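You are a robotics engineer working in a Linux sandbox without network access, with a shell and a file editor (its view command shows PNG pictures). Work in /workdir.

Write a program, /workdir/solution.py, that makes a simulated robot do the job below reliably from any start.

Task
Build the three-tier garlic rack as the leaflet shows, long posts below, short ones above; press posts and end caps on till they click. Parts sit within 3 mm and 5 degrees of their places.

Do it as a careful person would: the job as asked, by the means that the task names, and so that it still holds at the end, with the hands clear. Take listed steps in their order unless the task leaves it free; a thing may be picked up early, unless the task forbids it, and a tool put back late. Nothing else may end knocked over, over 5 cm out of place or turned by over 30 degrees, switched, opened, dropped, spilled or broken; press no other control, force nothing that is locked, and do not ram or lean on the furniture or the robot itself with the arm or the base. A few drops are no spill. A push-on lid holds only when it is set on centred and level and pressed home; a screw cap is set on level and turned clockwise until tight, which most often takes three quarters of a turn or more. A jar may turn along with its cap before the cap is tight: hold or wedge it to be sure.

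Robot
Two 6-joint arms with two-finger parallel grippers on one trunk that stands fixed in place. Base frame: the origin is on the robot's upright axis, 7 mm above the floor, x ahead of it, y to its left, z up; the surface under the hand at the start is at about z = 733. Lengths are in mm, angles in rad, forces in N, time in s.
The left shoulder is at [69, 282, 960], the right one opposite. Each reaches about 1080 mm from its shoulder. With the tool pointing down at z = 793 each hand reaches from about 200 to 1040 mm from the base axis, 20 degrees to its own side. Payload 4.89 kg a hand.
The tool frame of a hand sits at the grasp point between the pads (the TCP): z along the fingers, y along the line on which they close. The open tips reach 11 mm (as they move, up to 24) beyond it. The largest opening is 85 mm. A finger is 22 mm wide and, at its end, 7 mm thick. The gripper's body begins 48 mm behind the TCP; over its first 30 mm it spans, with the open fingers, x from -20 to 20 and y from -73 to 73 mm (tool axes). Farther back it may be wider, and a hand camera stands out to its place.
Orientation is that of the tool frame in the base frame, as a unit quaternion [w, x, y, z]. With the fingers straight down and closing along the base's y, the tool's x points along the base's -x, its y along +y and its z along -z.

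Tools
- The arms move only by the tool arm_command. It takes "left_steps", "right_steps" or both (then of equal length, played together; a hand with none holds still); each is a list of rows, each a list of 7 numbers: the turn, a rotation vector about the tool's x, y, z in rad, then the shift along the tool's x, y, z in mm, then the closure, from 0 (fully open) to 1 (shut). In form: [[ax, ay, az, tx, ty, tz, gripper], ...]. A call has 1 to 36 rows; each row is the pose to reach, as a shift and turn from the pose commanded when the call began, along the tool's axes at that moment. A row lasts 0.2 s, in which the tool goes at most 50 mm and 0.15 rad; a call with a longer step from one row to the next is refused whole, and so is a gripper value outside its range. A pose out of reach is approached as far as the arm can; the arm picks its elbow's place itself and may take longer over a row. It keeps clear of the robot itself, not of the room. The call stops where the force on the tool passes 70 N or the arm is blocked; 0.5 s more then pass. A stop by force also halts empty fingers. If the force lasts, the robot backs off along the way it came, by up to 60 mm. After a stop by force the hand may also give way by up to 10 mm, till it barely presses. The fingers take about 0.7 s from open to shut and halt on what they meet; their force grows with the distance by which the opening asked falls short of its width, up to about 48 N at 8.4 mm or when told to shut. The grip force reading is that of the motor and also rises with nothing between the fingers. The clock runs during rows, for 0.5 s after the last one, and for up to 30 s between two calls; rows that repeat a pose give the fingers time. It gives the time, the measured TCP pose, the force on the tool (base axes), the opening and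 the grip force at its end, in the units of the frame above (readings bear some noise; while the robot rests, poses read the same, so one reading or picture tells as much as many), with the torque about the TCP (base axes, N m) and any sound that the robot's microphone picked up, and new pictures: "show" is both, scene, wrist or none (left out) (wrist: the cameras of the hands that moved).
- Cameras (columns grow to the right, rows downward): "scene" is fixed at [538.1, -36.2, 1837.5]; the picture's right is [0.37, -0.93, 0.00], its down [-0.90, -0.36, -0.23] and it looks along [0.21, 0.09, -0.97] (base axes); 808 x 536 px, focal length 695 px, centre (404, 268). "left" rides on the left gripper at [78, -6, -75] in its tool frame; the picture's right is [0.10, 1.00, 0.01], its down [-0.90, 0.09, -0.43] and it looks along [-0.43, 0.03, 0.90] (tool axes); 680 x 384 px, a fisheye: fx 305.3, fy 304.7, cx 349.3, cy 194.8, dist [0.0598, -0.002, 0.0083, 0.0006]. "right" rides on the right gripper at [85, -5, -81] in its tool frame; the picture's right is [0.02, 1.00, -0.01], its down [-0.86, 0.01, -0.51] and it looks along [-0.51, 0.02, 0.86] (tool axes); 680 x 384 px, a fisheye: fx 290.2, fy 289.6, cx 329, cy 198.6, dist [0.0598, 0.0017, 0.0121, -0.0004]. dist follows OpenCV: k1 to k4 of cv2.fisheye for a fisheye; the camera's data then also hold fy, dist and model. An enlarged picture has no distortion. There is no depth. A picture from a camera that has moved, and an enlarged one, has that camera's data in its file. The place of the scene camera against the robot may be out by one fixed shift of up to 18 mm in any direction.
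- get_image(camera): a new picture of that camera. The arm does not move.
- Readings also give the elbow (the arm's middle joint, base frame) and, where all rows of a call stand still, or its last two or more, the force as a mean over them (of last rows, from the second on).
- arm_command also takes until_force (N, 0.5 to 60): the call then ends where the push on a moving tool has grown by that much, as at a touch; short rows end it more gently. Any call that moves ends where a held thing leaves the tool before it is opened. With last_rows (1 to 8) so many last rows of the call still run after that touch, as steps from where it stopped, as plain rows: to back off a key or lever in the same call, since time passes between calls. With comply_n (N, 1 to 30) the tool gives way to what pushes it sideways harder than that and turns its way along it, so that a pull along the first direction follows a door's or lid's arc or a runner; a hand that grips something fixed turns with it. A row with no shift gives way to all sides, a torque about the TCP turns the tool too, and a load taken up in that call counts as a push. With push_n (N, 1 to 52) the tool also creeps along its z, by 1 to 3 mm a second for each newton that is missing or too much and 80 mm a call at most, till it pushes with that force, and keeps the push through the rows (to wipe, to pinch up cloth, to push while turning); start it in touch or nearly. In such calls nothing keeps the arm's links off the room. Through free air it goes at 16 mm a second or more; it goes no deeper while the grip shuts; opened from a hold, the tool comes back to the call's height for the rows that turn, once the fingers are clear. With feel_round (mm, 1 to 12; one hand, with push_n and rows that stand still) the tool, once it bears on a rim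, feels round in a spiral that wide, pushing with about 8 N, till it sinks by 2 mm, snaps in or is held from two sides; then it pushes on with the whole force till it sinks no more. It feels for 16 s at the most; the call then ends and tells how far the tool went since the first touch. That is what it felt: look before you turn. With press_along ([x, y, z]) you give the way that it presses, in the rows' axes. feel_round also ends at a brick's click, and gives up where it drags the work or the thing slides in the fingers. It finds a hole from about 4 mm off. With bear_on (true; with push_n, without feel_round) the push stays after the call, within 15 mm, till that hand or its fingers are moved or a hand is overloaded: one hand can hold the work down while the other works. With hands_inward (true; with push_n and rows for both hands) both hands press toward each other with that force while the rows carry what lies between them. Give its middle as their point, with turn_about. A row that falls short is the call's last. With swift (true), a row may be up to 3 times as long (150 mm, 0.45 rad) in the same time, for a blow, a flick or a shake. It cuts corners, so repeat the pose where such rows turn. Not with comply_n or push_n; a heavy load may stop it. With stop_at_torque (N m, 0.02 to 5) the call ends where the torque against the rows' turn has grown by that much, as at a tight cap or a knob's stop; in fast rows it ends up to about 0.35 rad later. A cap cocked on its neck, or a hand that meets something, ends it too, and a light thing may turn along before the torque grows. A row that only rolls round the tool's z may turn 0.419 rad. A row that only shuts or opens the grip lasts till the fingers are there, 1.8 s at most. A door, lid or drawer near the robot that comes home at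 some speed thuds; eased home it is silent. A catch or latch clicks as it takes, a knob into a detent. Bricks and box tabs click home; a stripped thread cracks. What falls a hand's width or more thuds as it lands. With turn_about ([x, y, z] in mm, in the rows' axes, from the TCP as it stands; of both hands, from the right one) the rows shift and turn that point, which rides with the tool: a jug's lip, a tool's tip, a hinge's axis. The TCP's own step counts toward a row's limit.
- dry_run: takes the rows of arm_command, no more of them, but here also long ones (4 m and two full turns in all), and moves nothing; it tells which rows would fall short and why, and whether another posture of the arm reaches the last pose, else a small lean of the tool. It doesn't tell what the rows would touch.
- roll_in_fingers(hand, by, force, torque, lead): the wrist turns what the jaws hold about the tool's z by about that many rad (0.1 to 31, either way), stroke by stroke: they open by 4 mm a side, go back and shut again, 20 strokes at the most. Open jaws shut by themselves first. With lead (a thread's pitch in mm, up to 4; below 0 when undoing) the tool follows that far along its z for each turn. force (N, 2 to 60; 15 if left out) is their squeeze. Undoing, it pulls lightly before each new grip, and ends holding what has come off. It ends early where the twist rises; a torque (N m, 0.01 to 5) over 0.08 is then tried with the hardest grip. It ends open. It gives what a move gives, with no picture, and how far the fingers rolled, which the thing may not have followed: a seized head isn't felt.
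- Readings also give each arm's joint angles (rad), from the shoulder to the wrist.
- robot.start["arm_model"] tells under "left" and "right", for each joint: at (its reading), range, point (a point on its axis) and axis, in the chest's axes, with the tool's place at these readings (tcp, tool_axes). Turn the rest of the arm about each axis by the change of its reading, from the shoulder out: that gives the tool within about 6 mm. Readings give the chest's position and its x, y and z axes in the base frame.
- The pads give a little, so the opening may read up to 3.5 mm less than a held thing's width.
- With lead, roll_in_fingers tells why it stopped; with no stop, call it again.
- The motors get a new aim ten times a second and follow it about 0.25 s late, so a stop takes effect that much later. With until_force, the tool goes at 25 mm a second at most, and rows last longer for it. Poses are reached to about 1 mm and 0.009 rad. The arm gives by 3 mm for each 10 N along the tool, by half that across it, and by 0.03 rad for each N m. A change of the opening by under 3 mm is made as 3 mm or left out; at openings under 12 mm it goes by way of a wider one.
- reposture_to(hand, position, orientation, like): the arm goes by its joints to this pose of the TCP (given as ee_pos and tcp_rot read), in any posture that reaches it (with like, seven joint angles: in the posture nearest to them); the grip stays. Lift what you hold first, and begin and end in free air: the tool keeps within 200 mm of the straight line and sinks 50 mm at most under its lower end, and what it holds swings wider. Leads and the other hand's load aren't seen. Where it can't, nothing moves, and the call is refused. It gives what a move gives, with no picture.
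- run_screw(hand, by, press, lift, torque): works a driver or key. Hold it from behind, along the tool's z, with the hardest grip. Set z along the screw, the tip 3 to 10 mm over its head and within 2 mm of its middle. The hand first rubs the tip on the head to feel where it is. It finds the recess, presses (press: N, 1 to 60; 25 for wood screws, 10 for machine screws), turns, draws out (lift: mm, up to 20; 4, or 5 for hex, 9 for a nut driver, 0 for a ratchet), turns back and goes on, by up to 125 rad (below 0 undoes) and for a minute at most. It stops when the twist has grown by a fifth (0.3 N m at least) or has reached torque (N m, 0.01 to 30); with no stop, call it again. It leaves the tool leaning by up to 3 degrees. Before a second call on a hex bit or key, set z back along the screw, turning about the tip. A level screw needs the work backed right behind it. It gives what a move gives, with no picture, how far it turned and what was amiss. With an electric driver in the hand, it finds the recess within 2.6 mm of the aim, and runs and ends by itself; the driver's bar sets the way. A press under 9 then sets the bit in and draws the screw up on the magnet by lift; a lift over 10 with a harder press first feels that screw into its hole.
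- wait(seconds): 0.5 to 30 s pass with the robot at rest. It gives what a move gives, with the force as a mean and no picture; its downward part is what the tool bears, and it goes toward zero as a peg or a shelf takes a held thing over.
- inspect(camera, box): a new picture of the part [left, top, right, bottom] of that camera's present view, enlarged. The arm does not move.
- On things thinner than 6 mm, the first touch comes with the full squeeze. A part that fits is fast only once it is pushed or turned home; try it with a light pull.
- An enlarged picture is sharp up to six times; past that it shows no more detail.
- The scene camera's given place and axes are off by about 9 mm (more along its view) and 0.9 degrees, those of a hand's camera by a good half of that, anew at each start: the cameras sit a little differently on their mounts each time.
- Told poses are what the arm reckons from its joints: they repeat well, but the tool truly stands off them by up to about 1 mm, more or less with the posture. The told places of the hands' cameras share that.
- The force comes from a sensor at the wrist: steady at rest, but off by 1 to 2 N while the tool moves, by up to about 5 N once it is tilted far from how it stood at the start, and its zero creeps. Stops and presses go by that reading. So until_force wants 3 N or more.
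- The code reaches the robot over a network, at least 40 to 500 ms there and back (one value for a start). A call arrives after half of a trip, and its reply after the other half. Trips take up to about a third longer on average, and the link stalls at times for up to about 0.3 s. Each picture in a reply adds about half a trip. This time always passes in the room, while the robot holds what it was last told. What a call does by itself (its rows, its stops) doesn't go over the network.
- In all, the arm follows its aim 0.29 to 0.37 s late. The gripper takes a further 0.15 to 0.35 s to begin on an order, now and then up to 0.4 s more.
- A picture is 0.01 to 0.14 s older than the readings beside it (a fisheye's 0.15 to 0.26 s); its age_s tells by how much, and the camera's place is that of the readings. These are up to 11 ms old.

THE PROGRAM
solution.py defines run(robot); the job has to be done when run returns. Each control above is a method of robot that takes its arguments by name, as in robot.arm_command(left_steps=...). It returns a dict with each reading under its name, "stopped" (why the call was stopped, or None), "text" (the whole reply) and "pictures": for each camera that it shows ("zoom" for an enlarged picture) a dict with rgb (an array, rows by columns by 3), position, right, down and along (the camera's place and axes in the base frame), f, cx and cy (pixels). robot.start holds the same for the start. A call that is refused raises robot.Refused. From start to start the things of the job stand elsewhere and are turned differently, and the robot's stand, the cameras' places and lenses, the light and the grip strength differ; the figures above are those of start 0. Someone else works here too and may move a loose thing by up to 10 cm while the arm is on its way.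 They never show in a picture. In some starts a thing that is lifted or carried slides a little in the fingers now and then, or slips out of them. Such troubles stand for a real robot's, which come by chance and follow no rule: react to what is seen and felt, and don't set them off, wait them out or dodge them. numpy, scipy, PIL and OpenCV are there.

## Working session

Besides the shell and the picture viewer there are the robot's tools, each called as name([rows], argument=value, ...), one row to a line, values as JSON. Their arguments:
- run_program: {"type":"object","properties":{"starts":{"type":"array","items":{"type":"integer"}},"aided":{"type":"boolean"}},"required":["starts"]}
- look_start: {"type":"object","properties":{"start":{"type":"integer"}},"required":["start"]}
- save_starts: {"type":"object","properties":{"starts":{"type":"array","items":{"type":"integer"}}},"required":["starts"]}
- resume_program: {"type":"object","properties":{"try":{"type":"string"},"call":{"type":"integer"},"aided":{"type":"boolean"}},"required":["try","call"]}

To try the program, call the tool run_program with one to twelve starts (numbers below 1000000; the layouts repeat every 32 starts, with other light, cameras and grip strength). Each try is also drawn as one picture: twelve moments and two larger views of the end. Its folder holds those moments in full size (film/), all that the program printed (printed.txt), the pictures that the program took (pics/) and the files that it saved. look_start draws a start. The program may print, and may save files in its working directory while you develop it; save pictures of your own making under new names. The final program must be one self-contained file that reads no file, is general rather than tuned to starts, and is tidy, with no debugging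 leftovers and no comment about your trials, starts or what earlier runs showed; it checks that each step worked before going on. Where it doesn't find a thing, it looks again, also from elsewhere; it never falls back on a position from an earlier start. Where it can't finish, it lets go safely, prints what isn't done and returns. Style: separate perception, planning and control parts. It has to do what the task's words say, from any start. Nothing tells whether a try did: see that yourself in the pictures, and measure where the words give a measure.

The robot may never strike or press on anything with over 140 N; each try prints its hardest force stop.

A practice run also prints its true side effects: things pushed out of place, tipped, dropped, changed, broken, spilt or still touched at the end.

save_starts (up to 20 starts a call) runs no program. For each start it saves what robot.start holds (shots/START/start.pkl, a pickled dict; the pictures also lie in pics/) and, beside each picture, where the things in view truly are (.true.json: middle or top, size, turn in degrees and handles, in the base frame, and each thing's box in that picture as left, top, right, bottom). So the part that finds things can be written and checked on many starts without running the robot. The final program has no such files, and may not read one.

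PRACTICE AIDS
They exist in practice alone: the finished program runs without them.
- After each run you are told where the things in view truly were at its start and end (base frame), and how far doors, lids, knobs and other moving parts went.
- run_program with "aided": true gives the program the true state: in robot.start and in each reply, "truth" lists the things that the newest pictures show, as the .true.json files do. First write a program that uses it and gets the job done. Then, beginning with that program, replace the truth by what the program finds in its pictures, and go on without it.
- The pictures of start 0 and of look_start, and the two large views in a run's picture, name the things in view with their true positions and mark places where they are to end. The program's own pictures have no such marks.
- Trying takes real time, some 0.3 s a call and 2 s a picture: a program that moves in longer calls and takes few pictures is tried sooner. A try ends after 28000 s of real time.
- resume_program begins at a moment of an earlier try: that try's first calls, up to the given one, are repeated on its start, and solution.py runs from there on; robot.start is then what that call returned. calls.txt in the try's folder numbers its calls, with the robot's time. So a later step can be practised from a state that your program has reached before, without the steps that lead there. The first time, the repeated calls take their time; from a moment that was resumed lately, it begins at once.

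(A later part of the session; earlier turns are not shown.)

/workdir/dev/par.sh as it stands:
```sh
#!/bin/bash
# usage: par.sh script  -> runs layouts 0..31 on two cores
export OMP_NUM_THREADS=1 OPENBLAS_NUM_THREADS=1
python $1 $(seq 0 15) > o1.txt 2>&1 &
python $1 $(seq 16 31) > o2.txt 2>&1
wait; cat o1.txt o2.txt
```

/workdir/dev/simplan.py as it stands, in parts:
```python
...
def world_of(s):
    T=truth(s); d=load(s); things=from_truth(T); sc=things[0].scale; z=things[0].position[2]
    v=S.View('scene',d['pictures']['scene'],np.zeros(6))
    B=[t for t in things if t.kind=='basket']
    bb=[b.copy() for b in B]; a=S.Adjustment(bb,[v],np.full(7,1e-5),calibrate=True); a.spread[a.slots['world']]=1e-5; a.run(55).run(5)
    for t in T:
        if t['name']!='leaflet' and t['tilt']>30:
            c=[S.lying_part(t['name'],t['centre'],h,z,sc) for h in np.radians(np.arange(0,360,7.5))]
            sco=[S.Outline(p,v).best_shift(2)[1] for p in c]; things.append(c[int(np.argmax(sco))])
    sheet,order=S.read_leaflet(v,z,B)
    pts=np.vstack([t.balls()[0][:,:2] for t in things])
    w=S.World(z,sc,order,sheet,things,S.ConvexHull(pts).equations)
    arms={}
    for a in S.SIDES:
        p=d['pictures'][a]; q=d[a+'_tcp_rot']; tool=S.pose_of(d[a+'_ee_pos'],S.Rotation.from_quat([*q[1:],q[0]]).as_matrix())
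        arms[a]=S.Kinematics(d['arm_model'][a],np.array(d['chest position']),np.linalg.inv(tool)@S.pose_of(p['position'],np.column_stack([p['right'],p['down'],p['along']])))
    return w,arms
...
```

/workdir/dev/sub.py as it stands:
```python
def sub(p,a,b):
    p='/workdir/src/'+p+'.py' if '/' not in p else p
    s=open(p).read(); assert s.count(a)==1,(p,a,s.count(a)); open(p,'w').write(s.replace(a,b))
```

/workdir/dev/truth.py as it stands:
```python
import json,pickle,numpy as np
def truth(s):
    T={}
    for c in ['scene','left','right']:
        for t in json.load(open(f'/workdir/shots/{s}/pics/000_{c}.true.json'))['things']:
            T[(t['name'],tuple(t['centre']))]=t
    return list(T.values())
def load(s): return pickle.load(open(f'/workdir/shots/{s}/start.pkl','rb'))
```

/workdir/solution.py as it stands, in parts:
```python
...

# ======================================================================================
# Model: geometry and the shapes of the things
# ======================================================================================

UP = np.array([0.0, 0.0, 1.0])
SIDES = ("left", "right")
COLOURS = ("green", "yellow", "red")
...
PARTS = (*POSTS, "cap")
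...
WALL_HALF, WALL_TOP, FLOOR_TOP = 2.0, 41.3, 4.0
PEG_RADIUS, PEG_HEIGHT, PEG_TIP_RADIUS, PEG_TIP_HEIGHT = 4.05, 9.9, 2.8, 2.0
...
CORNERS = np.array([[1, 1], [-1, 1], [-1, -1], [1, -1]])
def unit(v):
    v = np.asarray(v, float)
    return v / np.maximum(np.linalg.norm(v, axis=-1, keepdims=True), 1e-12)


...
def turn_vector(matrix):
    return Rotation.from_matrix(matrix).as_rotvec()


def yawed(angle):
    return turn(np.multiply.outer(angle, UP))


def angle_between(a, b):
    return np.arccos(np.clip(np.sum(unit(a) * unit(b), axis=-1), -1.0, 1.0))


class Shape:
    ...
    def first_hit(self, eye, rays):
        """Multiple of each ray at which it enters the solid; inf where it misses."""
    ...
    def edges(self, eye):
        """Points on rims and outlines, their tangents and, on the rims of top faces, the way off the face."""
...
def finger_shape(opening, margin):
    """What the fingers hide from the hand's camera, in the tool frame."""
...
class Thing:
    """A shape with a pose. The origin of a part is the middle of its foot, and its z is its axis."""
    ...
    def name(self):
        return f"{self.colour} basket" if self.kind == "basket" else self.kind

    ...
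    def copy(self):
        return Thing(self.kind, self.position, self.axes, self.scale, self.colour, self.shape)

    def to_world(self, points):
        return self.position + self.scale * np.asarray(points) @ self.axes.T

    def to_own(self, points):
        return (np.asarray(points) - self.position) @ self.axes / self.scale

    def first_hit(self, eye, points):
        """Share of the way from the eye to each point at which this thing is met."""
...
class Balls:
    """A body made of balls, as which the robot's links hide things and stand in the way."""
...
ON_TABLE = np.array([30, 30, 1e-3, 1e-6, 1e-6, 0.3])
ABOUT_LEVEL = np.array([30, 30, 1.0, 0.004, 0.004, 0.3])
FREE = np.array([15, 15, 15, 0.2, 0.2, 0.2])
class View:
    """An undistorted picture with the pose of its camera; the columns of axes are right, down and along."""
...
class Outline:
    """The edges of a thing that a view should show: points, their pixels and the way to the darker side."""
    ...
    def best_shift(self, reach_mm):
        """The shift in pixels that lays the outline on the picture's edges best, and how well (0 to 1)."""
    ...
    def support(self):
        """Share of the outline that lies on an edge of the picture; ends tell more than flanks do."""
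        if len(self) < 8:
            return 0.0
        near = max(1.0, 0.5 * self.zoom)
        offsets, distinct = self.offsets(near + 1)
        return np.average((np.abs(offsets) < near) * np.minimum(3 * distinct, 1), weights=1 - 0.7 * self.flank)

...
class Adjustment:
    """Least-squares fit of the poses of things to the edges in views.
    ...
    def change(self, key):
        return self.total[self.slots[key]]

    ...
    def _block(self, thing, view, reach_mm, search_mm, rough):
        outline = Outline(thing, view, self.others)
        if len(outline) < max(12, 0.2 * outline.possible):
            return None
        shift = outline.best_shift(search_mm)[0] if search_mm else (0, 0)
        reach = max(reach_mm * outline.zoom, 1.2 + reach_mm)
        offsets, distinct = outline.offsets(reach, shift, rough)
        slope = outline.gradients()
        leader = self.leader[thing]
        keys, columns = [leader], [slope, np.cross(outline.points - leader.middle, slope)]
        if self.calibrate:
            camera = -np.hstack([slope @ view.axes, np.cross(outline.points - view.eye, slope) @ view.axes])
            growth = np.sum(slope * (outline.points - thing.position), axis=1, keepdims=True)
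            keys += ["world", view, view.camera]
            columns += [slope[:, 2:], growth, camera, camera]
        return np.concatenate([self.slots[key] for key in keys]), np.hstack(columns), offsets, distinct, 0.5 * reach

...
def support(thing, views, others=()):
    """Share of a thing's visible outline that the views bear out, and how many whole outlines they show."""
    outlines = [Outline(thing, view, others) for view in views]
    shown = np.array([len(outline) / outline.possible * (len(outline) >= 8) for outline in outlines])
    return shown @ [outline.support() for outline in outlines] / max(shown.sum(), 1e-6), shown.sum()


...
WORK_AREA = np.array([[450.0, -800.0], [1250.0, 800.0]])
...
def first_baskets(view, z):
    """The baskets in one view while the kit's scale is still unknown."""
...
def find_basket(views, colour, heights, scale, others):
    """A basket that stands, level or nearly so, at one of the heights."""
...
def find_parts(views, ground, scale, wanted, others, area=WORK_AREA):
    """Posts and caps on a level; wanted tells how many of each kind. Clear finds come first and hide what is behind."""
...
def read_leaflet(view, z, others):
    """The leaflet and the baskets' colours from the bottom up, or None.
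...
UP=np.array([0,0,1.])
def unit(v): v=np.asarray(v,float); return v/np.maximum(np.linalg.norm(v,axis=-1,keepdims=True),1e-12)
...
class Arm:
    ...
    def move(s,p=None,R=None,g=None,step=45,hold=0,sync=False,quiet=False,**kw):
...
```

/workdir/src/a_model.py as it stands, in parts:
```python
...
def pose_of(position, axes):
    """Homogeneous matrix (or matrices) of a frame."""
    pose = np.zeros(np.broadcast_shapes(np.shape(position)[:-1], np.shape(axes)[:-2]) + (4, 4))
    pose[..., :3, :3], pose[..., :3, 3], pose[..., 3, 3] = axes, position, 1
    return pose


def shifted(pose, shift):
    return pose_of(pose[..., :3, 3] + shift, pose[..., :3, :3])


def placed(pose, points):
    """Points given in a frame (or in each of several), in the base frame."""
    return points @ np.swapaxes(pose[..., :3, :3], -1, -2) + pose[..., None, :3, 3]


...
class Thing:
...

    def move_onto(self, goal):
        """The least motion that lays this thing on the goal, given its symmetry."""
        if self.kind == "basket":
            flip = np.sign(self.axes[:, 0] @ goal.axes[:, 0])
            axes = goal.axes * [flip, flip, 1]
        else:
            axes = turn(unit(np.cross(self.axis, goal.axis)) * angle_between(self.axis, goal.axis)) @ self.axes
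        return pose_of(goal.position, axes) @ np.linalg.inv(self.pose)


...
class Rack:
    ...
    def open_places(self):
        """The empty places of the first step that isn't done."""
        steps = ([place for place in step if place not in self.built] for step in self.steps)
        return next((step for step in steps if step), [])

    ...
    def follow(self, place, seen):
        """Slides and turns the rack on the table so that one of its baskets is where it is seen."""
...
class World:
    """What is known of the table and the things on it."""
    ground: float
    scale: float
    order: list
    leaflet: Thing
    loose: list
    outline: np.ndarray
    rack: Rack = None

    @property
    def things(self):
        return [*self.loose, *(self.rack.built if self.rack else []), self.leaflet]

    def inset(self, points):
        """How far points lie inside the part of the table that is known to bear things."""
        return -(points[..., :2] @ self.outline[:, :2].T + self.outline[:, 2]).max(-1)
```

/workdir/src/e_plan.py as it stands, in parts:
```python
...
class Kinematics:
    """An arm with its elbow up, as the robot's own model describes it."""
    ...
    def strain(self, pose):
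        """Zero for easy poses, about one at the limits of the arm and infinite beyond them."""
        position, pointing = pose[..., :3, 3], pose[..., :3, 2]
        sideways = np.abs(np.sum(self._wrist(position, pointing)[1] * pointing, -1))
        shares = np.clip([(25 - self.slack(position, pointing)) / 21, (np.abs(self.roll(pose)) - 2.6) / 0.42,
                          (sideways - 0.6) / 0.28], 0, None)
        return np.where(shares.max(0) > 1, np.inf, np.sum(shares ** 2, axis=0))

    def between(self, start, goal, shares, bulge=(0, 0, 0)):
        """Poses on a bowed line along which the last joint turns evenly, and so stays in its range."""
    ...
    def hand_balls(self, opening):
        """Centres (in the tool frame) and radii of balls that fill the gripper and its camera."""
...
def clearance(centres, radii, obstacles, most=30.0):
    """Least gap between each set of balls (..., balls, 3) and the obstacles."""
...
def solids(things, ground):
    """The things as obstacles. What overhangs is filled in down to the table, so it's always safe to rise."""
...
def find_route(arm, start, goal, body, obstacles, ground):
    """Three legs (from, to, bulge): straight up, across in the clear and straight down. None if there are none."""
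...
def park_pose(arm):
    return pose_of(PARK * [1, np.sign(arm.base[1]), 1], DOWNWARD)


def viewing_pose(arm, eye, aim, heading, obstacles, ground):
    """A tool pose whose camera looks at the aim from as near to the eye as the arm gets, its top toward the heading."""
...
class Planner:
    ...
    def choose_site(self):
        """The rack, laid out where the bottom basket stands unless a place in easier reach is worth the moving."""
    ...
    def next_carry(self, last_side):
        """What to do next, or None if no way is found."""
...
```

```bash
cd /workdir && cat > src/d_world.py <<'EOF'

# ======================================================================================
# Perception: keeping track of the world
# ======================================================================================

TABLE_GUESS = 738.0  # only where the fit of the table's height begins


def calibrate(things, views, corrections, searches, others=()):
    """Fits things on the table together with its height, their scale and the cameras' mounts."""
    adjustment = Adjustment(things, views, ON_TABLE, others, calibrate=True)
    for search_mm in searches:
        adjustment.run(search_mm)
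    for camera in {view.camera for view in views}:
        corrections[camera] = corrections[camera] + adjustment.change(camera)


def refit(thing, views, others, freedom, search_mm, least_support=0.5):
    """Moves a thing to where the views show it, close to where it was; False if they don't."""
    others = [other for other in others if other is not thing]
    best, best_support = None, least_support
    for search in (2, search_mm):
        seen = thing.copy()
        Adjustment([seen], views, freedom, others).run(search)
        borne, shown = support(seen, views, others)
        if borne > best_support and shown > 0.25:
            best, best_support = seen, borne
        if best_support > 0.75:
            break
    if best:
        thing.pose = best.pose
    return best is not None


def is_gone(thing, view, others):
    """Whether the view shows the place of a thing well, and nothing there."""
    outline = Outline(thing, view, others)
    return len(outline) > max(0.7 * outline.possible, 12) and outline.best_shift(3)[1] < 0.15


def sight_rack(world, views, held=()):
    """Updates the rack's place. Returns the small shift and tilt with which these views see it besides, or None."""
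    top = world.rack.top()
    seen = [place.copy() for place in top]
    others = [thing for thing in [*world.things, *held] if thing not in top]
    Adjustment(seen, views, ON_TABLE, others, rigid=True).run(6)
    Adjustment(seen, views, ABOUT_LEVEL, others, rigid=True).run(0)
    borne, shown = support(seen[0], views, seen + others)
    if borne < 0.6 or shown < 0.12:
        return None
    world.rack.follow(top[0], seen[0])
    return seen[0].pose @ np.linalg.inv(top[0].pose)


def missing(world):
    """How many of each of the kit's things are unaccounted for."""
    kit = {**{f"{colour} basket": 1 for colour in COLOURS}, **dict.fromkeys(PARTS, 4)}
    counts = {name: count - sum(thing.name == name for thing in world.things) for name, count in kit.items()}
    return {name: count for name, count in counts.items() if count > 0}


def take_stock(world, views):
    """Confirms the known things and searches for the others: on the table, in the baskets and on the rack."""
    rack = world.rack
    if rack and rack.built and sight_rack(world, views) is None:
        top = rack.top()[0]
        seen = find_basket(views, top.colour, [top.position[2]], world.scale, [world.leaflet])
        if seen:
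            rack.follow(top, seen)
    world.loose = [thing for thing in world.loose if refit(thing, views, world.things, ON_TABLE, 6)]
    seats = rack.open_places() if rack else []
    for colour in COLOURS:
        if f"{colour} basket" in missing(world):
            heights = [world.ground, *(seat.position[2] for seat in seats if seat.colour == colour)]
            basket = find_basket(views, colour, heights, world.scale, world.things)
            world.loose += [basket] if basket else []
    for seat in seats:
        part = seat.copy()
        if seat.name in missing(world) and refit(part, views, world.things, FREE, 8, 0.65):
            world.loose.append(part)
    levels = [(world.ground, WORK_AREA)]
    levels += [(thing.position[2] + FLOOR_TOP * world.scale, thing.position[:2] + [[-110], [110]])
               for thing in world.things if thing.kind == "basket"]
    for level, area in levels:
        wanted = {name: count for name, count in missing(world).items() if name in PARTS}
        if wanted:
            world.loose += find_parts(views, level, world.scale, wanted, world.things, area)


def first_world(views, corrections):
    """The world as the first views show it, or None if a basket or the leaflet can't be made out."""
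    baskets = {}
    for view in views:
        if len(baskets) < len(COLOURS):
            baskets = {**first_baskets(view, TABLE_GUESS), **baskets}
    baskets = list(baskets.values())
    if len(baskets) < len(COLOURS):
        return None
    scale = np.median([basket.scale for basket in baskets])
    for basket in baskets:
        basket.scale = scale
    calibrate(baskets, views, corrections, (55, 5))
    readings = (read_leaflet(view, baskets[0].position[2], baskets) for view in views)
    reading = next((reading for reading in readings if reading), None)
    if not reading or min(support(basket, views, baskets)[0] for basket in baskets) < 0.7:
        return None
    world = World(baskets[0].position[2], baskets[0].scale, *reading, list(baskets))
    take_stock(world, views)
    resting = [thing for thing in world.loose if thing.upright and abs(thing.position[2] - world.ground) < 1]
    calibrate(resting, views, corrections, (0,), world.things)
    world.ground, world.scale = resting[0].position[2], resting[0].scale
    world.outline = ConvexHull(np.vstack([thing.balls()[0][:, :2] for thing in world.loose])).equations
    return world

EOF
cat > src/f_control.py <<'EOF'

# ======================================================================================
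# Control: one arm
# ======================================================================================

FULL_OPENING = 85.0
ROW_SHIFT, ROW_TURN = 47.0, 0.14
TOUCH = 6.0


class Setback(Exception):
    """A step didn't go as planned; the table has to be looked at again."""


class Arm:
    def __init__(self, robot, side, corrections):
        self.robot, self.side, self.corrections = robot, side, corrections
        self.clicks = 0
        self._note(robot.start)
        self.opening = self.width
        self.held = self._hold = None
        self.lens = robot.start["pictures"][side]
        camera = pose_of(self.lens["position"], np.column_stack([self.lens[k] for k in ("right", "down", "along")]))
        self.kinematics = Kinematics(robot.start["arm_model"][side], np.array(robot.start["chest position"]),
                                     np.linalg.inv(self.pose) @ camera)

    def _note(self, reply):
        w, x, y, z = reply[f"{self.side}_tcp_rot"]
        self.pose = pose_of(reply[f"{self.side}_ee_pos"], Rotation.from_quat([x, y, z, w]).as_matrix())
        self.width = reply[f"{self.side}_grip_width"]
        self.clicks += any(sound in str(reply.get("heard")) for sound in ("snap", "click"))

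    def _send(self, poses, openings=None, **options):
        """Runs through the poses, one a row; returns why it was stopped, if it was."""
        openings = [self.opening] * len(poses) if openings is None else openings
        origin, rows, stopped = self.pose, [], None
        for count, (pose, self.opening) in enumerate(zip(poses, openings), 1):
            step = np.linalg.inv(origin) @ pose
            rows.append([*turn_vector(step[:3, :3]), *step[:3, 3], np.clip(1 - self.opening / FULL_OPENING, 0, 1)])
            if count == len(poses) or len(rows) == 36 or np.linalg.norm(rows[-1][:3]) > 2.7:
                reply = self.robot.arm_command(**{f"{self.side}_steps": np.array(rows).tolist()}, **options)
                self._note(reply)
                origin, rows, stopped = pose, [], reply["stopped"]
                if stopped:
                    break
        if self.held:
            self.held.pose = self.pose @ self._hold
            if self.width < max(self._held_width - 5, 1):
                thing, self.held = self.held, None
                raise Setback(f"the {thing.name} slipped out of the fingers")
        return stopped

    def _leg(self, start, goal, bulge=(0, 0, 0)):
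        """Poses that ease out of the start and into the goal, no farther apart than a row allows."""
        for count in range(1, 200):
            poses = self.kinematics.between(start, goal, (1 - np.cos(np.linspace(0, np.pi, count + 1))) / 2, bulge)
            steps = np.linalg.inv(poses[:-1]) @ poses[1:]
            sizes = np.maximum(np.linalg.norm(steps[:, :3, 3], axis=1) / ROW_SHIFT,
                               np.linalg.norm(turn_vector(steps[:, :3, :3]), axis=1) / ROW_TURN)
            if sizes.max() < 1 and sizes[-1] < 0.3:
                break
        return list(poses[1:])

    def _arrive(self, poses, openings=None):
        stopped = self._send(poses, openings)
        if stopped or np.linalg.norm(self.pose[:3, 3] - poses[-1][:3, 3]) > 5:
            raise Setback(f"the {self.side} hand didn't get there ({stopped or 'out of reach'})")

    def body(self):
        """Balls, in the tool frame, of the hand and what it holds."""
        centres, radii = self.kinematics.hand_balls(self.width)
        if self.held:
            more, sizes = self.held.balls()
            return np.vstack([centres, placed(np.linalg.inv(self.pose), more)]), np.append(radii, sizes)
        return centres, radii

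    def as_obstacle(self):
        return Balls(*self.kinematics.balls(self.pose, *self.body()))

    def travel(self, goal, obstacles, ground, opening=None, stay_above=False):
        """Goes up, across and down to the goal; the fingers take the new opening once they are up."""
        route = find_route(self.kinematics, self.pose, goal, self.body(), obstacles, ground)
        if route is None:
            raise Setback(f"there is no clear way for the {self.side} hand")
        up, across, down = (self._leg(*leg) for leg in route)
        rest = across if stay_above else across + down
        rest += [rest[-1]] * 2
        self._arrive(up + rest, [self.opening] * len(up) + [opening or self.opening] * len(rest))

    def go(self, goal):
        """A short, straight move."""
        self._arrive(self._leg(self.pose, goal) + [goal])

    def feel_to(self, goal, force=TOUCH):
        """Moves slowly toward the goal till it is there or has pushed with the force; returns whether it pushed."""
        count = int(np.clip(np.linalg.norm(goal[:3, 3] - self.pose[:3, 3]) / 4.5, 1, 34)) + 1
        poses = self.kinematics.between(self.pose, goal, np.arange(1, count + 1) / count)
        return bool(self._send([*poses, goal], until_force=force))

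    def press(self, force):
        """Presses straight down and eases off again."""
        goal = shifted(self.pose, -(3 + force / 1.4) * UP)
        if not self.feel_to(goal, force):
            self._send([shifted(self.pose, (self.pose[2, 3] - goal[2, 3]) * UP)])

    def take(self, thing, grasp):
        """Shuts the fingers; returns whether they hold something as wide as the thing."""
        self._send([self.pose] * 2, [0.0] * 2)
        if not max(grasp.width - 3.5, 1.5) < self.width < grasp.width + 3.5:
            self.let_go(grasp.opening)
            return False
        thing.pose = self.pose @ np.linalg.inv(grasp.pose)
        self.held, self._held_width = thing, self.width
        self.note_hold()
        return True

    def note_hold(self):
        self._hold = np.linalg.inv(self.pose) @ self.held.pose

    def let_go(self, opening):
        self.held = None
        self._send([self.pose] * 2, [opening] * 2)

    def look(self, points):
        """An enlarged view, by the hand's camera, that takes in the points."""
        local = placed(np.linalg.inv(self.pose @ self.kinematics.camera), points)
        angle = angle_between(local, UP)[:, None]
        angle = angle * (1 + self.lens["dist"][0] * angle ** 2)
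        pixels = [self.lens["cx"], self.lens["cy"]] + self.lens["f"] * angle * unit(local[:, :2])
        rows, columns = self.lens["rgb"].shape[:2]
        low, high = np.array([0.15 * columns, 0]), np.array([0.85 * columns, rows])
        box = [*np.clip(pixels.min(0) - 10, low, high - 60), *np.clip(pixels.max(0) + 10, low + 60, high)]
        picture = self.robot.inspect(camera=self.side, box=[int(edge) for edge in box])["pictures"]["zoom"]
        fingers = Thing("fingers", self.pose[:3, 3], self.pose[:3, :3], shape=finger_shape(round(self.width), 1))
        return View(self.side, picture, self.corrections[self.side], [fingers])

EOF
cat > src/g_job.py <<'EOF'

# ======================================================================================
# Control: the job
# ======================================================================================

PRESS_FORCES = (28.0, 40.0, 52.0)
MOST_SETBACKS, MOST_CARRIES = 25, 70

# Camera place, aim (both from the middle of the things, y toward the arm's own side) and heading in degrees.
SURVEY = (((-160, 130, 440), (-100, 130, 25), 0), ((-175, 100, 245), (0, 0, 25), -30),
          ((15, 0, 325), (0, 0, 25), -165))
FURTHER_SURVEYS = ((((-60, 330, 420), (0, 200, 0), -100), ((-20, 60, 480), (130, 100, 0), -150)),
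                   (((-330, 200, 330), (-150, 60, 0), -30), ((-250, 300, 450), (100, 300, 100), 0)))


class Job:
    def __init__(self, robot):
        self.robot = robot
        self.corrections = {camera: np.zeros(6) for camera in ("scene", *SIDES)}
        self.arms = {side: Arm(robot, side, self.corrections) for side in SIDES}
        self.world = None

    @property
    def ground(self):
        return self.world.ground if self.world else TABLE_GUESS + 20

    def obstacles(self, arm):
        things = solids(self.world.things, self.ground) if self.world else []
        return things + [other.as_obstacle() for other in self.arms.values() if other is not arm]

    def travel(self, arm, goal, **options):
        arm.travel(goal, self.obstacles(arm), self.ground, **options)

    def park(self, but=None):
        for arm in self.arms.values():
            goal = park_pose(arm.kinematics)
            if arm is not but and not np.allclose(arm.pose, goal, atol=10):
                self.travel(arm, goal)

    def scene_view(self):
        self.park()
        rows, columns = self.robot.start["pictures"]["scene"]["rgb"].shape[:2]
        picture = self.robot.inspect(camera="scene", box=[0, 0, columns, rows])["pictures"]["zoom"]
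        return View("scene", picture, self.corrections["scene"], [arm.as_obstacle() for arm in self.arms.values()])

    def hand_views(self, middle, stations):
        views = []
        for arm in self.arms.values():
            self.park(but=arm)
            mirror = np.array([1, np.sign(arm.kinematics.base[1]), 1])
            for eye, aim, heading in stations:
                pose = viewing_pose(arm.kinematics, middle + eye * mirror, middle + aim * mirror,
                                    np.radians(heading) * mirror[1], self.obstacles(arm), self.ground)
                if pose is not None:
                    self.travel(arm, pose, opening=FULL_OPENING)
                    views.append(arm.look(placed(pose @ arm.kinematics.camera, np.c_[0.75 * CORNERS, [1] * 4])))
        return views

    def first_survey(self):
        """Finds the things, reads the leaflet and calibrates the cameras; looks from more places if it has to."""
        views = [self.scene_view()]
        baskets = [basket.position for basket in first_baskets(views[0], TABLE_GUESS).values()]
        middle = min(baskets, key=lambda place: abs(place[1]), default=np.array([*WORK_AREA.mean(0), TABLE_GUESS]))
        for stations in (SURVEY, *FURTHER_SURVEYS):
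            views += self.hand_views(middle, stations)
            self.world = first_world(views, self.corrections)
            if self.world and not missing(self.world):
                return
        unseen = ", ".join(missing(self.world)) if self.world else "a basket or the leaflet"
        self.world = None
        raise Setback(f"not found: {unseen}")

    def survey(self):
        views = [self.scene_view()]
        for stations in (SURVEY, *FURTHER_SURVEYS):
            views += self.hand_views(self.world.rack.base.position, stations)
            take_stock(self.world, views)
            if not missing(self.world):
                break

    def pick(self, arm, carry):
        world, thing = self.world, carry.thing
        self.travel(arm, carry.pick, opening=carry.grasp.opening, stay_above=True)
        expected = thing.copy()
        view = arm.look(thing.surroundings(55))
        if not refit(thing, [view], world.things, ON_TABLE, 10, 0.4):
            raise Setback(f"the {thing.name} isn't where it was")
        self.check_neighbours(view, thing)
        goal = expected.move_onto(thing) @ carry.pick
        if np.abs(goal - carry.pick).max() > 2:
            arm.go(shifted(goal, (arm.pose[2, 3] - goal[2, 3]) * UP))
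        if arm.feel_to(goal):
            if arm.pose[2, 3] > goal[2, 3] + 3:
                raise Setback(f"the fingers met something on the way to the {thing.name}")
            arm.go(shifted(arm.pose, 2 * UP))
        world.loose.remove(thing)
        if not arm.take(thing, carry.grasp):
            raise Setback(f"the fingers didn't close on the {thing.name}")

    def check_neighbours(self, view, thing):
        for other in self.world.loose:
            near = np.linalg.norm(other.middle - thing.middle) < thing.reach + other.reach + 60
            if other is not thing and near and is_gone(other, view, [thing, *self.world.things]):
                raise Setback(f"the {other.name} isn't where it was")

    def aim(self, arm, carry):
        """Looks at the held thing and at the rack; returns the tool pose at which the thing is in its place."""
        world, held, goal = self.world, arm.held, carry.goal
        on_rack = bool(world.rack.built) and goal in world.rack.places
        place = held.move_onto(goal) @ arm.pose if carry.place is None else carry.place
        watched = world.rack.top() if on_rack else []
        self.travel(arm, sighting_pose(arm.kinematics, place, goal, arm.body(), watched, self.obstacles(arm)))
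        view = arm.look(held.surroundings(6))
        refit(held, [view], [], FREE, 12, 0.45)
        arm.note_hold()
        if on_rack:
            view = arm.look(goal.surroundings(70) if goal.kind in PARTS else
                            np.vstack([member.surroundings(10) for member in watched]))
            bias = sight_rack(world, [view], [held])
            if bias is None:
                raise Setback("the rack isn't where it was")
            goal = goal.copy()
            goal.position = placed(bias, goal.position[None])[0]
        return held.move_onto(goal) @ arm.pose

    def set_on_pegs(self, arm, carry):
        for _ in range(3):
            seated = self.aim(arm, carry)
            arm.go(shifted(seated, (arm.pose[2, 3] - seated[2, 3]) * UP))
            arm.go(shifted(seated, (PEG_HEIGHT + 5) * UP))
            arm.feel_to(shifted(seated, -10 * UP))
            if abs(arm.pose[2, 3] - seated[2, 3]) < PEG_HEIGHT / 2:
                return
            carry.place = None
        raise Setback(f"the {carry.thing.name} doesn't go onto its place")

    def press_home(self, arm, clicks):
        for force in PRESS_FORCES:
            if arm.clicks == clicks:
                arm.press(force)
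        return arm.clicks > clicks

    def carry_out(self, carry):
        world, arm = self.world, self.arms[carry.side]
        self.park(but=arm)
        origin = carry.thing.copy()
        self.pick(arm, carry)
        try:
            if world.rack.built and carry.goal in world.rack.places:
                clicks = arm.clicks
                self.set_on_pegs(arm, carry)
                if carry.thing.kind in PARTS and not self.press_home(arm, clicks):
                    print("no click")
            else:
                arm.feel_to(shifted(self.aim(arm, carry), -10 * UP))
        except Setback:
            if arm.held:
                self.travel(arm, shifted(carry.pick, 25 * UP))
                arm.feel_to(shifted(carry.pick, -10 * UP))
                arm.let_go(carry.grasp.opening)
                world.loose.append(origin)
            raise
        arm.let_go(carry.grasp.opening)
        (world.rack.built if carry.goal in world.rack.places else world.loose).append(carry.goal)

    def build(self):
        world = self.world
        planner = Planner({side: arm.kinematics for side, arm in self.arms.items()}, world)
        if not world.rack:
            world.rack = planner.choose_site()
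            base = next(thing for thing in world.loose if thing.name == world.rack.base.name)
            if np.allclose(base.pose, world.rack.base.pose):
                world.loose.remove(base)
                world.rack.built.append(world.rack.base)
        side = None
        for _ in range(MOST_CARRIES):
            if not world.rack.open_places():
                break
            carry = planner.next_carry(side)
            if carry is None:
                break
            self.carry_out(carry)
            side = carry.side

    def run(self):
        for _ in range(MOST_SETBACKS):
            try:
                if self.world:
                    self.survey()
                else:
                    self.first_survey()
                self.build()
                break
            except Setback as setback:
                print(f"Looking again: {setback}.")
        self.park()
        print([place.name for place in self.world.rack.places if place not in self.world.rack.built])


def run(robot):
    Job(robot).run()
EOF
cd dev && python - <<'EOF'
from sub import sub
sub('a_model','''    order: list
    leaflet: Thing
    loose: list
    outline: np.ndarray
''','''    leaflet: Thing
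    order: list
    loose: list
    outline: np.ndarray = None
''')
sub('a_model','''    def move_onto(self, goal):''','''    def surroundings(self, margin):
        """Corners of a box round the thing."""
        half = (self.shape.high - self.shape.low) / 2 + margin / self.scale * np.where(np.abs(self.axes[2]) > 0.9, 0.15, 1)
        return self.to_world(self.shape.middle + half * [(x, y, z) for x, y in CORNERS for z in (-1, 1)])

    def move_onto(self, goal):''')
sub('b_fit','0.2 * outline.possible','0.1 * outline.possible')
sub('/workdir/dev/simplan.py','S.World(z,sc,order,sheet,','S.World(z,sc,sheet,order,')
sub('e_plan','''

# ======================================================================================
# Planning: where to build''','''

def sighting_pose(arm, place, goal, body, watched, obstacles):
    """A tool pose a little above the place, and aside if need be, that shows the watched things past the held one."""
    ring = yawed(np.radians(np.arange(0, 360, 30)))[:, :, 0]
    shifts = SIGHTING_HEIGHT * UP + np.vstack([0 * UP, 40 * ring, 80 * ring, 130 * ring])
    poses = shifted(place, shifts)
    if not watched or goal.kind != "basket":
        return poses[0]
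    good = np.isfinite(arm.strain(poses)) & (clearance(*arm.balls(poses, *body), obstacles) > 10)
    scores = np.full(len(poses), -np.inf)
    for i in np.flatnonzero(good):
        camera = poses[i] @ arm.camera
        blockers = [Thing(goal.kind, goal.position + shifts[i], goal.axes, goal.scale),
                    Thing("fingers", poses[i][:3, 3], poses[i][:3, :3], shape=finger_shape(4, 1))]
        shares = []
        for thing in watched:
            points = thing.to_world(thing.shape.edges(thing.to_own(camera[:3, 3]))[0])
            local = placed(np.linalg.inv(camera), points)
            seen = np.all(np.abs(local[:, :2]) < [0.95, 0.7] * local[:, 2:], axis=1)
            shares.append(np.mean(seen & np.all([b.first_hit(camera[:3, 3], points) > 1 for b in blockers], axis=0)))
        scores[i] = shares[0] + np.mean(shares[1:]) - np.linalg.norm(shifts[i]) / 500 - 0.3 * arm.strain(poses[i])
    return poses[np.argmax(scores)]


# ======================================================================================
# Planning: where to build''')
sub('e_plan','''PARK = ''','''SIGHTING_HEIGHT = 32.0
PARK = ''')
EOF
cat > /workdir/dev/trace.py <<'EOF'

# ---- dev tracing ----
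import builtins, pickle, time, traceback
np.set_printoptions(suppress=True, linewidth=200, precision=2)
_log = open('log.txt', 'w')
_st = dict(t=0, truth=[], n=0, views=[], job=None)
def L(*a): builtins.print('[%d %.0f]' % (_st['n'], _st['t']), *a, file=_log, flush=True)
def print(*a): L('PRINT', *a); builtins.print(*a)
class _Robot:
    def __init__(s, r): s.r = r; s.start = r.start; s.Refused = r.Refused
    def arm_command(s, **k):
        o = s.r.arm_command(**k); _st['t'] = o['time_s']; _st['n'] += 1; a = 'left' if 'left_steps' in k else 'right'
        if o['stopped'] or o.get('heard') or len(k) > 1:
            L('   cmd', a[0], {x: y for x, y in k.items() if 'steps' not in x}, o[a + '_ee_pos'], 'F', o[a + '_force'], 'w', o[a + '_grip_width'], o.get('heard') or '', (o['stopped'] or '')[:110].replace('the force on the tool changed by as much as was asked; the commanded pose now lies', 'force'))
        return o
    def inspect(s, **k):
        o = s.r.inspect(**k); _st['n'] += 1; _st['truth'] = o.get('truth') or []
        return o
    def __getattr__(s, n): return getattr(s.r, n)
def _err(t):
    c = [x for x in _st['truth'] if t.name in x['name']]
    if not c: return ''
    x = min(c, key=lambda x: np.linalg.norm(t.middle - x['centre']))
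    return 'vs truth %s tilt %s' % ((t.middle - x['centre']).round(1), x['tilt'])
def _dump(t): return None if t is None else (t.kind, t.position.copy(), t.axes.copy(), t.scale, t.colour)
_vi = View.__init__
def _vinit(s, camera, picture, correction, blockers=()):
    _vi(s, camera, picture, correction, blockers); j = _st['job']; w = j.world; s.n = _st['n']
    _st['views'].append(dict(n=s.n, cam=camera, pic={k: v for k, v in picture.items() if k != 'rgb'}, corr=correction.copy(),
        arms={a: (x.pose.copy(), x.width, _dump(x.held)) for a, x in j.arms.items()},
        balls=[(b.centres, b.radii) for b in blockers if isinstance(b, Balls)],
        world=w and dict(ground=w.ground, scale=w.scale, order=w.order, leaflet=_dump(w.leaflet), loose=[_dump(t) for t in w.loose], outline=w.outline,
                         base=w.rack and _dump(w.rack.base), built=w.rack and [w.rack.places.index(p) for p in w.rack.built])))
    pickle.dump(_st['views'], open('views.pkl', 'wb'))
View.__init__ = _vinit
_refit = refit
def refit(thing, views, others, freedom, *a):
    t0 = thing.copy(); r = _refit(thing, views, others, freedom, *a)
    if len(views) == 1 or not r:
        L('  refit', 'free' if freedom[2] > 2 else 'table', thing.name, r, 'd', thing.position - t0.position, 'tilt', (1000 * (thing.axis - t0.axis)).round(), 'sup', np.array(support(thing, views, others)), _err(thing))
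    return r
_sr = sight_rack
def sight_rack(world, views, held=()):
    top = world.rack.top()[0]; t0 = top.copy(); r = _sr(world, views, held); t = top.copy()
    if r is not None: t.pose = r @ t.pose
    L('  rack', r is not None, 'd', t.position - t0.position, 'rot', (1000 * turn_vector(t.axes @ t0.axes.T)).round(), 'sup', np.array(support(t, views, [x for x in [*world.things, *held] if x is not top])), _err(top))
    return r
_fw = first_world
def first_world(views, corrections):
    t0 = time.process_time(); w = _fw(views, corrections)
    L('first world %.0fs' % (time.process_time() - t0), w and (round(w.ground, 1), round(w.scale * 188, 1), w.order, missing(w)), corrections)
    if w: L('   ', ' | '.join('%s %s %.2f' % (t.name[0], t.middle.round(1), support(t, views, w.things)[0]) for t in w.loose))
    return w
_ts = take_stock
def take_stock(world, views):
    t0 = time.process_time(); old = list(world.loose); _ts(world, views)
    L('stock %.0fs' % (time.process_time() - t0), len(views), 'missing', missing(world), 'new', [(t.name, t.middle.round(), t.axis) for t in world.loose if t not in old] if world.rack else '')
_co = Job.carry_out
def _carry_out(s, c):
    L('CARRY', c.side, c.thing.name, c.thing.middle.round(), '->', c.goal.position.round(), 'seat' if c.goal in s.world.rack.places else 'aside', 'lean %d/%d' % tuple(np.degrees(np.arccos(np.clip(-p[2, 2], -1, 1))).round() for p in (c.pick, c.place)), 'camz %.1f' % c.place[2, 0], 'cost %.1f' % c.cost)
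    _co(s, c)
Job.carry_out = _carry_out
_aim = Job.aim
def _aim2(s, arm, *a):
    r = _aim(s, arm, *a); L('  aim', r[:3, 3], 'w', arm.width); return r
Job.aim = _aim2
def run(robot):
    _st['job'] = Job(_Robot(robot))
    try: _st['job'].run()
    except Exception: L(traceback.format_exc()); raise
EOF
cd /workdir; cat > mk.sh <<'EOF'
#!/bin/bash
cd /workdir; if [ "$1" = final ]; then cat src/*.py > solution.py; else cat src/*.py dev/trace.py "$@" > solution.py; fi; python -m py_compile solution.py && rm -rf __pycache__
EOF
chmod +x mk.sh; ./mk.sh
```

```text
(no output)
```

run_program(starts=[0], aided=true)

```text
start 0: the program crashed; ended at 229 s after 63 calls; force stops 0; side effects: none; picture: runs/008_start0/film.png
truly, at the start (base frame, mm): green basket middle [833.0, -47.0, 758.0], turned -4.0 degrees; yellow basket middle [735.0, 324.0, 758.0], turned -143.0 degrees; red basket middle [760.0, -353.0, 758.0], turned -128.0 degrees; long post middle [729.0, 38.0, 778.0], turned 15.0 degrees; long post middle [724.0, -174.0, 778.0], turned 27.0 degrees; long post middle [836.0, 118.0, 778.0], turned -36.0 degrees; long post middle [821.0, -238.0, 778.0], turned -14.0 degrees; short post middle [662.0, -250.0, 766.0], turned 14.0 degrees; short post middle [703.0, -120.0, 766.0], turned 7.0 degrees; short post middle [768.0, 92.0, 766.0], turned 15.0 degrees; short post middle [797.0, 124.0, 766.0], turned -27.0 degrees; end cap middle [684.0, 122.0, 743.0], turned -15.0 degrees; end cap middle [621.0, -55.0, 743.0], turned 5.0 degrees; end cap middle [646.0, -2.0, 743.0], turned 15.0 degrees; end cap middle [663.0, -104.0, 743.0], turned 24.0 degrees; leaflet middle [1032.0, 337.0, 867.0], turned -78.0 degrees
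truly, at the end (base frame, mm): green basket middle [833.0, -47.0, 758.0], turned -4.0 degrees; yellow basket middle [735.0, 324.0, 758.0], turned -143.0 degrees; red basket middle [760.0, -353.0, 758.0], turned -128.0 degrees; long post middle [729.0, 38.0, 778.0], turned 15.0 degrees; long post middle [724.0, -174.0, 778.0], turned 27.0 degrees; long post middle [836.0, 118.0, 778.0], turned -36.0 degrees; long post middle [821.0, -238.0, 778.0], turned -14.0 degrees; short post middle [662.0, -250.0, 766.0], turned 14.0 degrees; short post middle [703.0, -120.0, 766.0], turned 7.0 degrees; short post middle [768.0, 92.0, 766.0], turned 15.0 degrees; short post middle [797.0, 124.0, 766.0], turned -27.0 degrees; end cap middle [684.0, 122.0, 743.0], turned -15.0 degrees; end cap middle [621.0, -55.0, 743.0], turned 5.0 degrees; end cap middle [646.0, -2.0, 743.0], turned 15.0 degrees; end cap middle [663.0, -104.0, 743.0], turned 24.0 degrees
re (out of reach).
Looking again: the left hand didn't get there (out of reach).
Looking again: the left hand didn't get there (out of reach).
Looking again: the left hand didn't get there (out of reach).
Looking again: the left hand didn't get there (out of reach).
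Looking again: the left hand didn't get there (out of reach).
Looking again: the left hand didn't get there (out of reach).
Looking again: the left hand didn't get there (out of reach).
Looking again: the left hand didn't get there (out of reach).
Looking again: the left hand didn't get there (out of reach).
Looking again: the left hand didn't get there (out of reach).
Looking again: the left hand didn't get there (out of reach).
Looking again: the left hand didn't get there (out of reach).
Looking again: the left hand didn't get there (out of reach).
Looking again: the left hand didn't get there (out of reach).
Looking again: the left hand didn't get there (out of reach).
Looking again: the left hand didn't get there (out of reach).
Looking again: the left hand didn't get there (out of reach).
Looking again: the left hand didn't get there (out of reach).
Looking again: the left hand didn't get there (out of reach).
Looking again: the left hand didn't get there (out of reach).
Looking again: the left hand didn't get there (out of reach).
Looking again: the left hand didn't get there (out of reach).
Traceback (most recent call last):
  File "solution.py", line 1830, in run
    try: _st['job'].run()
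         ~~~~~~~~~~~~~~^^
  File "solution.py", line 1756, in run
    self.park()
    ~~~~~~~~~^^
  File "solution.py", line 1598, in park
    self.travel(arm, goal)
    ~~~~~~~~~~~^^^^^^^^^^^
  File "solution.py", line 1592, in travel
    arm.travel(goal, self.obstacles(arm), self.ground, **options)
    ~~~~~~~~~~^^^^^^^^^^^^^^^^^^^^^^^^^^^^^^^^^^^^^^^^^^^^^^^^^^^
  File "solution.py", line 1512, in travel
    self._arrive(up + rest, [self.opening] * len(up) + [opening or self.opening] * len(rest))
    ~~~~~~~~~~~~^^^^^^^^^^^^^^^^^^^^^^^^^^^^^^^^^^^^^^^^^^^^^^^^^^^^^^^^^^^^^^^^^^^^^^^^^^^^^
  File "solution.py", line 1491, in _arrive
    raise Setback(f"the {self.side} hand didn't get there ({stopped or 'out of reach'})")
<run_path>.Setback: the left hand didn't get there (out of reach)
```

```bash
cd /workdir; head -c 1500 runs/008_start0/calls.txt; head -5 runs/008_start0/log.txt; wc -l src/*.py; python -c "
import pickle,numpy as np
np.set_printoptions(suppress=True,precision=3)
for v in pickle.load(open('runs/008_start0/views.pkl','rb'))[:6]: print(v['n'],v['cam'],v['arms']['left'][0])"
```

```text
1 3.8 s arm_command
2 7.7 s arm_command
3 7.8 s inspect
4 16.6 s arm_command
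5 20.3 s arm_command
6 20.4 s inspect
7 28.0 s arm_command
8 33.7 s arm_command
9 37.4 s arm_command
10 37.6 s inspect
11 44.9 s arm_command
12 45.1 s inspect
13 51.0 s arm_command
14 58.1 s arm_command
15 61.4 s arm_command
16 61.6 s inspect
17 69.3 s arm_command
18 75.0 s arm_command
19 78.5 s arm_command
20 78.7 s inspect
21 86.3 s arm_command
22 86.5 s inspect
23 113.7 s arm_command
24 118.8 s arm_command
25 118.9 s inspect
26 122.9 s arm_command
27 123.1 s inspect
28 128.9 s arm_command
29 134.4 s arm_command
30 134.6 s inspect
31 138.6 s arm_command
32 138.7 s inspect
33 173.9 s arm_command
34 182.0 s arm_command
35 182.2 s inspect
36 190.0 s arm_command
37 191.1 s arm_command
38 192.2 s arm_command
39 193.7 s arm_command
40 195.1 s arm_command
41 196.6 s arm_command
42 198.1 s arm_command
43 199.6 s arm_command
44 201.1 s arm_command
45 202.6 s arm_command
46 204.1 s arm_command
47 205.6 s arm_command
48 207.1 s arm_command
49 208.5 s arm_command
50 210.0 s arm_command
51 211.5 s arm_command
52 213.0 s arm_command
53 214.5 s arm_command
54 216.0 s arm_command
55 217.5 s arm_command
56 219.0 s arm_command
57 220.4 s arm_command
58 221.9 s arm_command
59 223.4 s arm_command
60 224.9 s arm_command
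61 226.4 s arm_command
62 227.9 s arm_command
63 229.3 s arm_command
[22 86] stock 18s 7 missing {'short post': 2} new 
[22 86] first world 22s (np.float64(733.8), np.float64(179.0), ['green', 'yellow', 'red'], {'short post': 2}) {'scene': array([-14.54,  -3.66,  -4.75,  -0.  ,   0.01,  -0.01]), 'left': array([-2.21, -5.58, -7.64, -0.01, -0.  , -0.01]), 'right': array([ 0.25, -0.06, -3.77,  0.  , -0.  , -0.  ])}
[22 86]     g [833.1 -46.5 758.4] 0.94 | y [735.2 324.8 758.4] 0.99 | r [ 760.3 -352.3  758.4] 0.99 | l [729.2  38.4 778.9] 0.91 | l [835.6 118.3 778.9] 0.90 | l [ 724.2 -173.6  778.9] 0.86 | l [ 821.  -237.1  778.9] 0.81 | s [767.6  92.3 767. ] 0.89 | s [797.5 124.7 767. ] 0.86 | c [620.7 -54.4 743.7] 0.70 | c [ 663.4 -103.4  743.7] 0.69 | c [646.   -1.8 743.7] 0.68 | c [683.8 122.  743.7] 0.67
[32 139] stock 27s 11 missing {'short post': 1} new 
[32 139] first world 32s (np.float64(733.9), np.float64(179.0), ['green', 'yellow', 'red'], {'short post': 1}) {'scene': array([-14.98,  -3.73,  -4.6 ,  -0.  ,   0.01,  -0.01]), 'left': array([-2.27, -5.46, -7.74, -0.  , -0.  , -0.01]), 'right': array([ 0.18, -0.03, -3.79,  0.  , -0.  , -0.  ])}
  380 src/a_model.py
  276 src/b_fit.py
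  217 src/c_find.py
  114 src/d_world.py
  437 src/e_plan.py
  136 src/f_control.py
  201 src/g_job.py
 1761 total
3 scene [[  -1.      -0.      -0.002  480.2  ]
 [   0.       1.      -0.004  519.8  ]
 [   0.002   -0.004   -1.    1080.3  ]
 [   0.       0.       0.       1.   ]]
6 left [[   0.822   -0.087    0.563  646.   ]
 [  -0.1     -0.995   -0.008   75.3  ]
 [   0.56    -0.05    -0.827 1070.4  ]
 [   0.       0.       0.       1.   ]]
10 left [[  0.425  -0.552   0.717 670.6  ]
 [ -0.366  -0.829  -0.422  36.6  ]
 [  0.828  -0.083  -0.555 996.5  ]
 [  0.      0.      0.      1.   ]]
12 left [[ -0.974  -0.159  -0.161 806.9  ]
 [ -0.104   0.947  -0.303  -1.4  ]
 [  0.201  -0.279  -0.939 975.7  ]
 [  0.      0.      0.      1.   ]]
16 right [[  -1.       0.002   -0.004  480.4  ]
 [   0.002    1.       0.     520.3  ]
 [   0.004   -0.      -1.    1078.6  ]
 [   0.       0.       0.       1.   ]]
20 right [[  -1.       0.002   -0.004  480.4  ]
 [   0.002    1.       0.     520.3  ]
 [   0.004   -0.      -1.    1078.6  ]
 [   0.       0.       0.       1.   ]]
```

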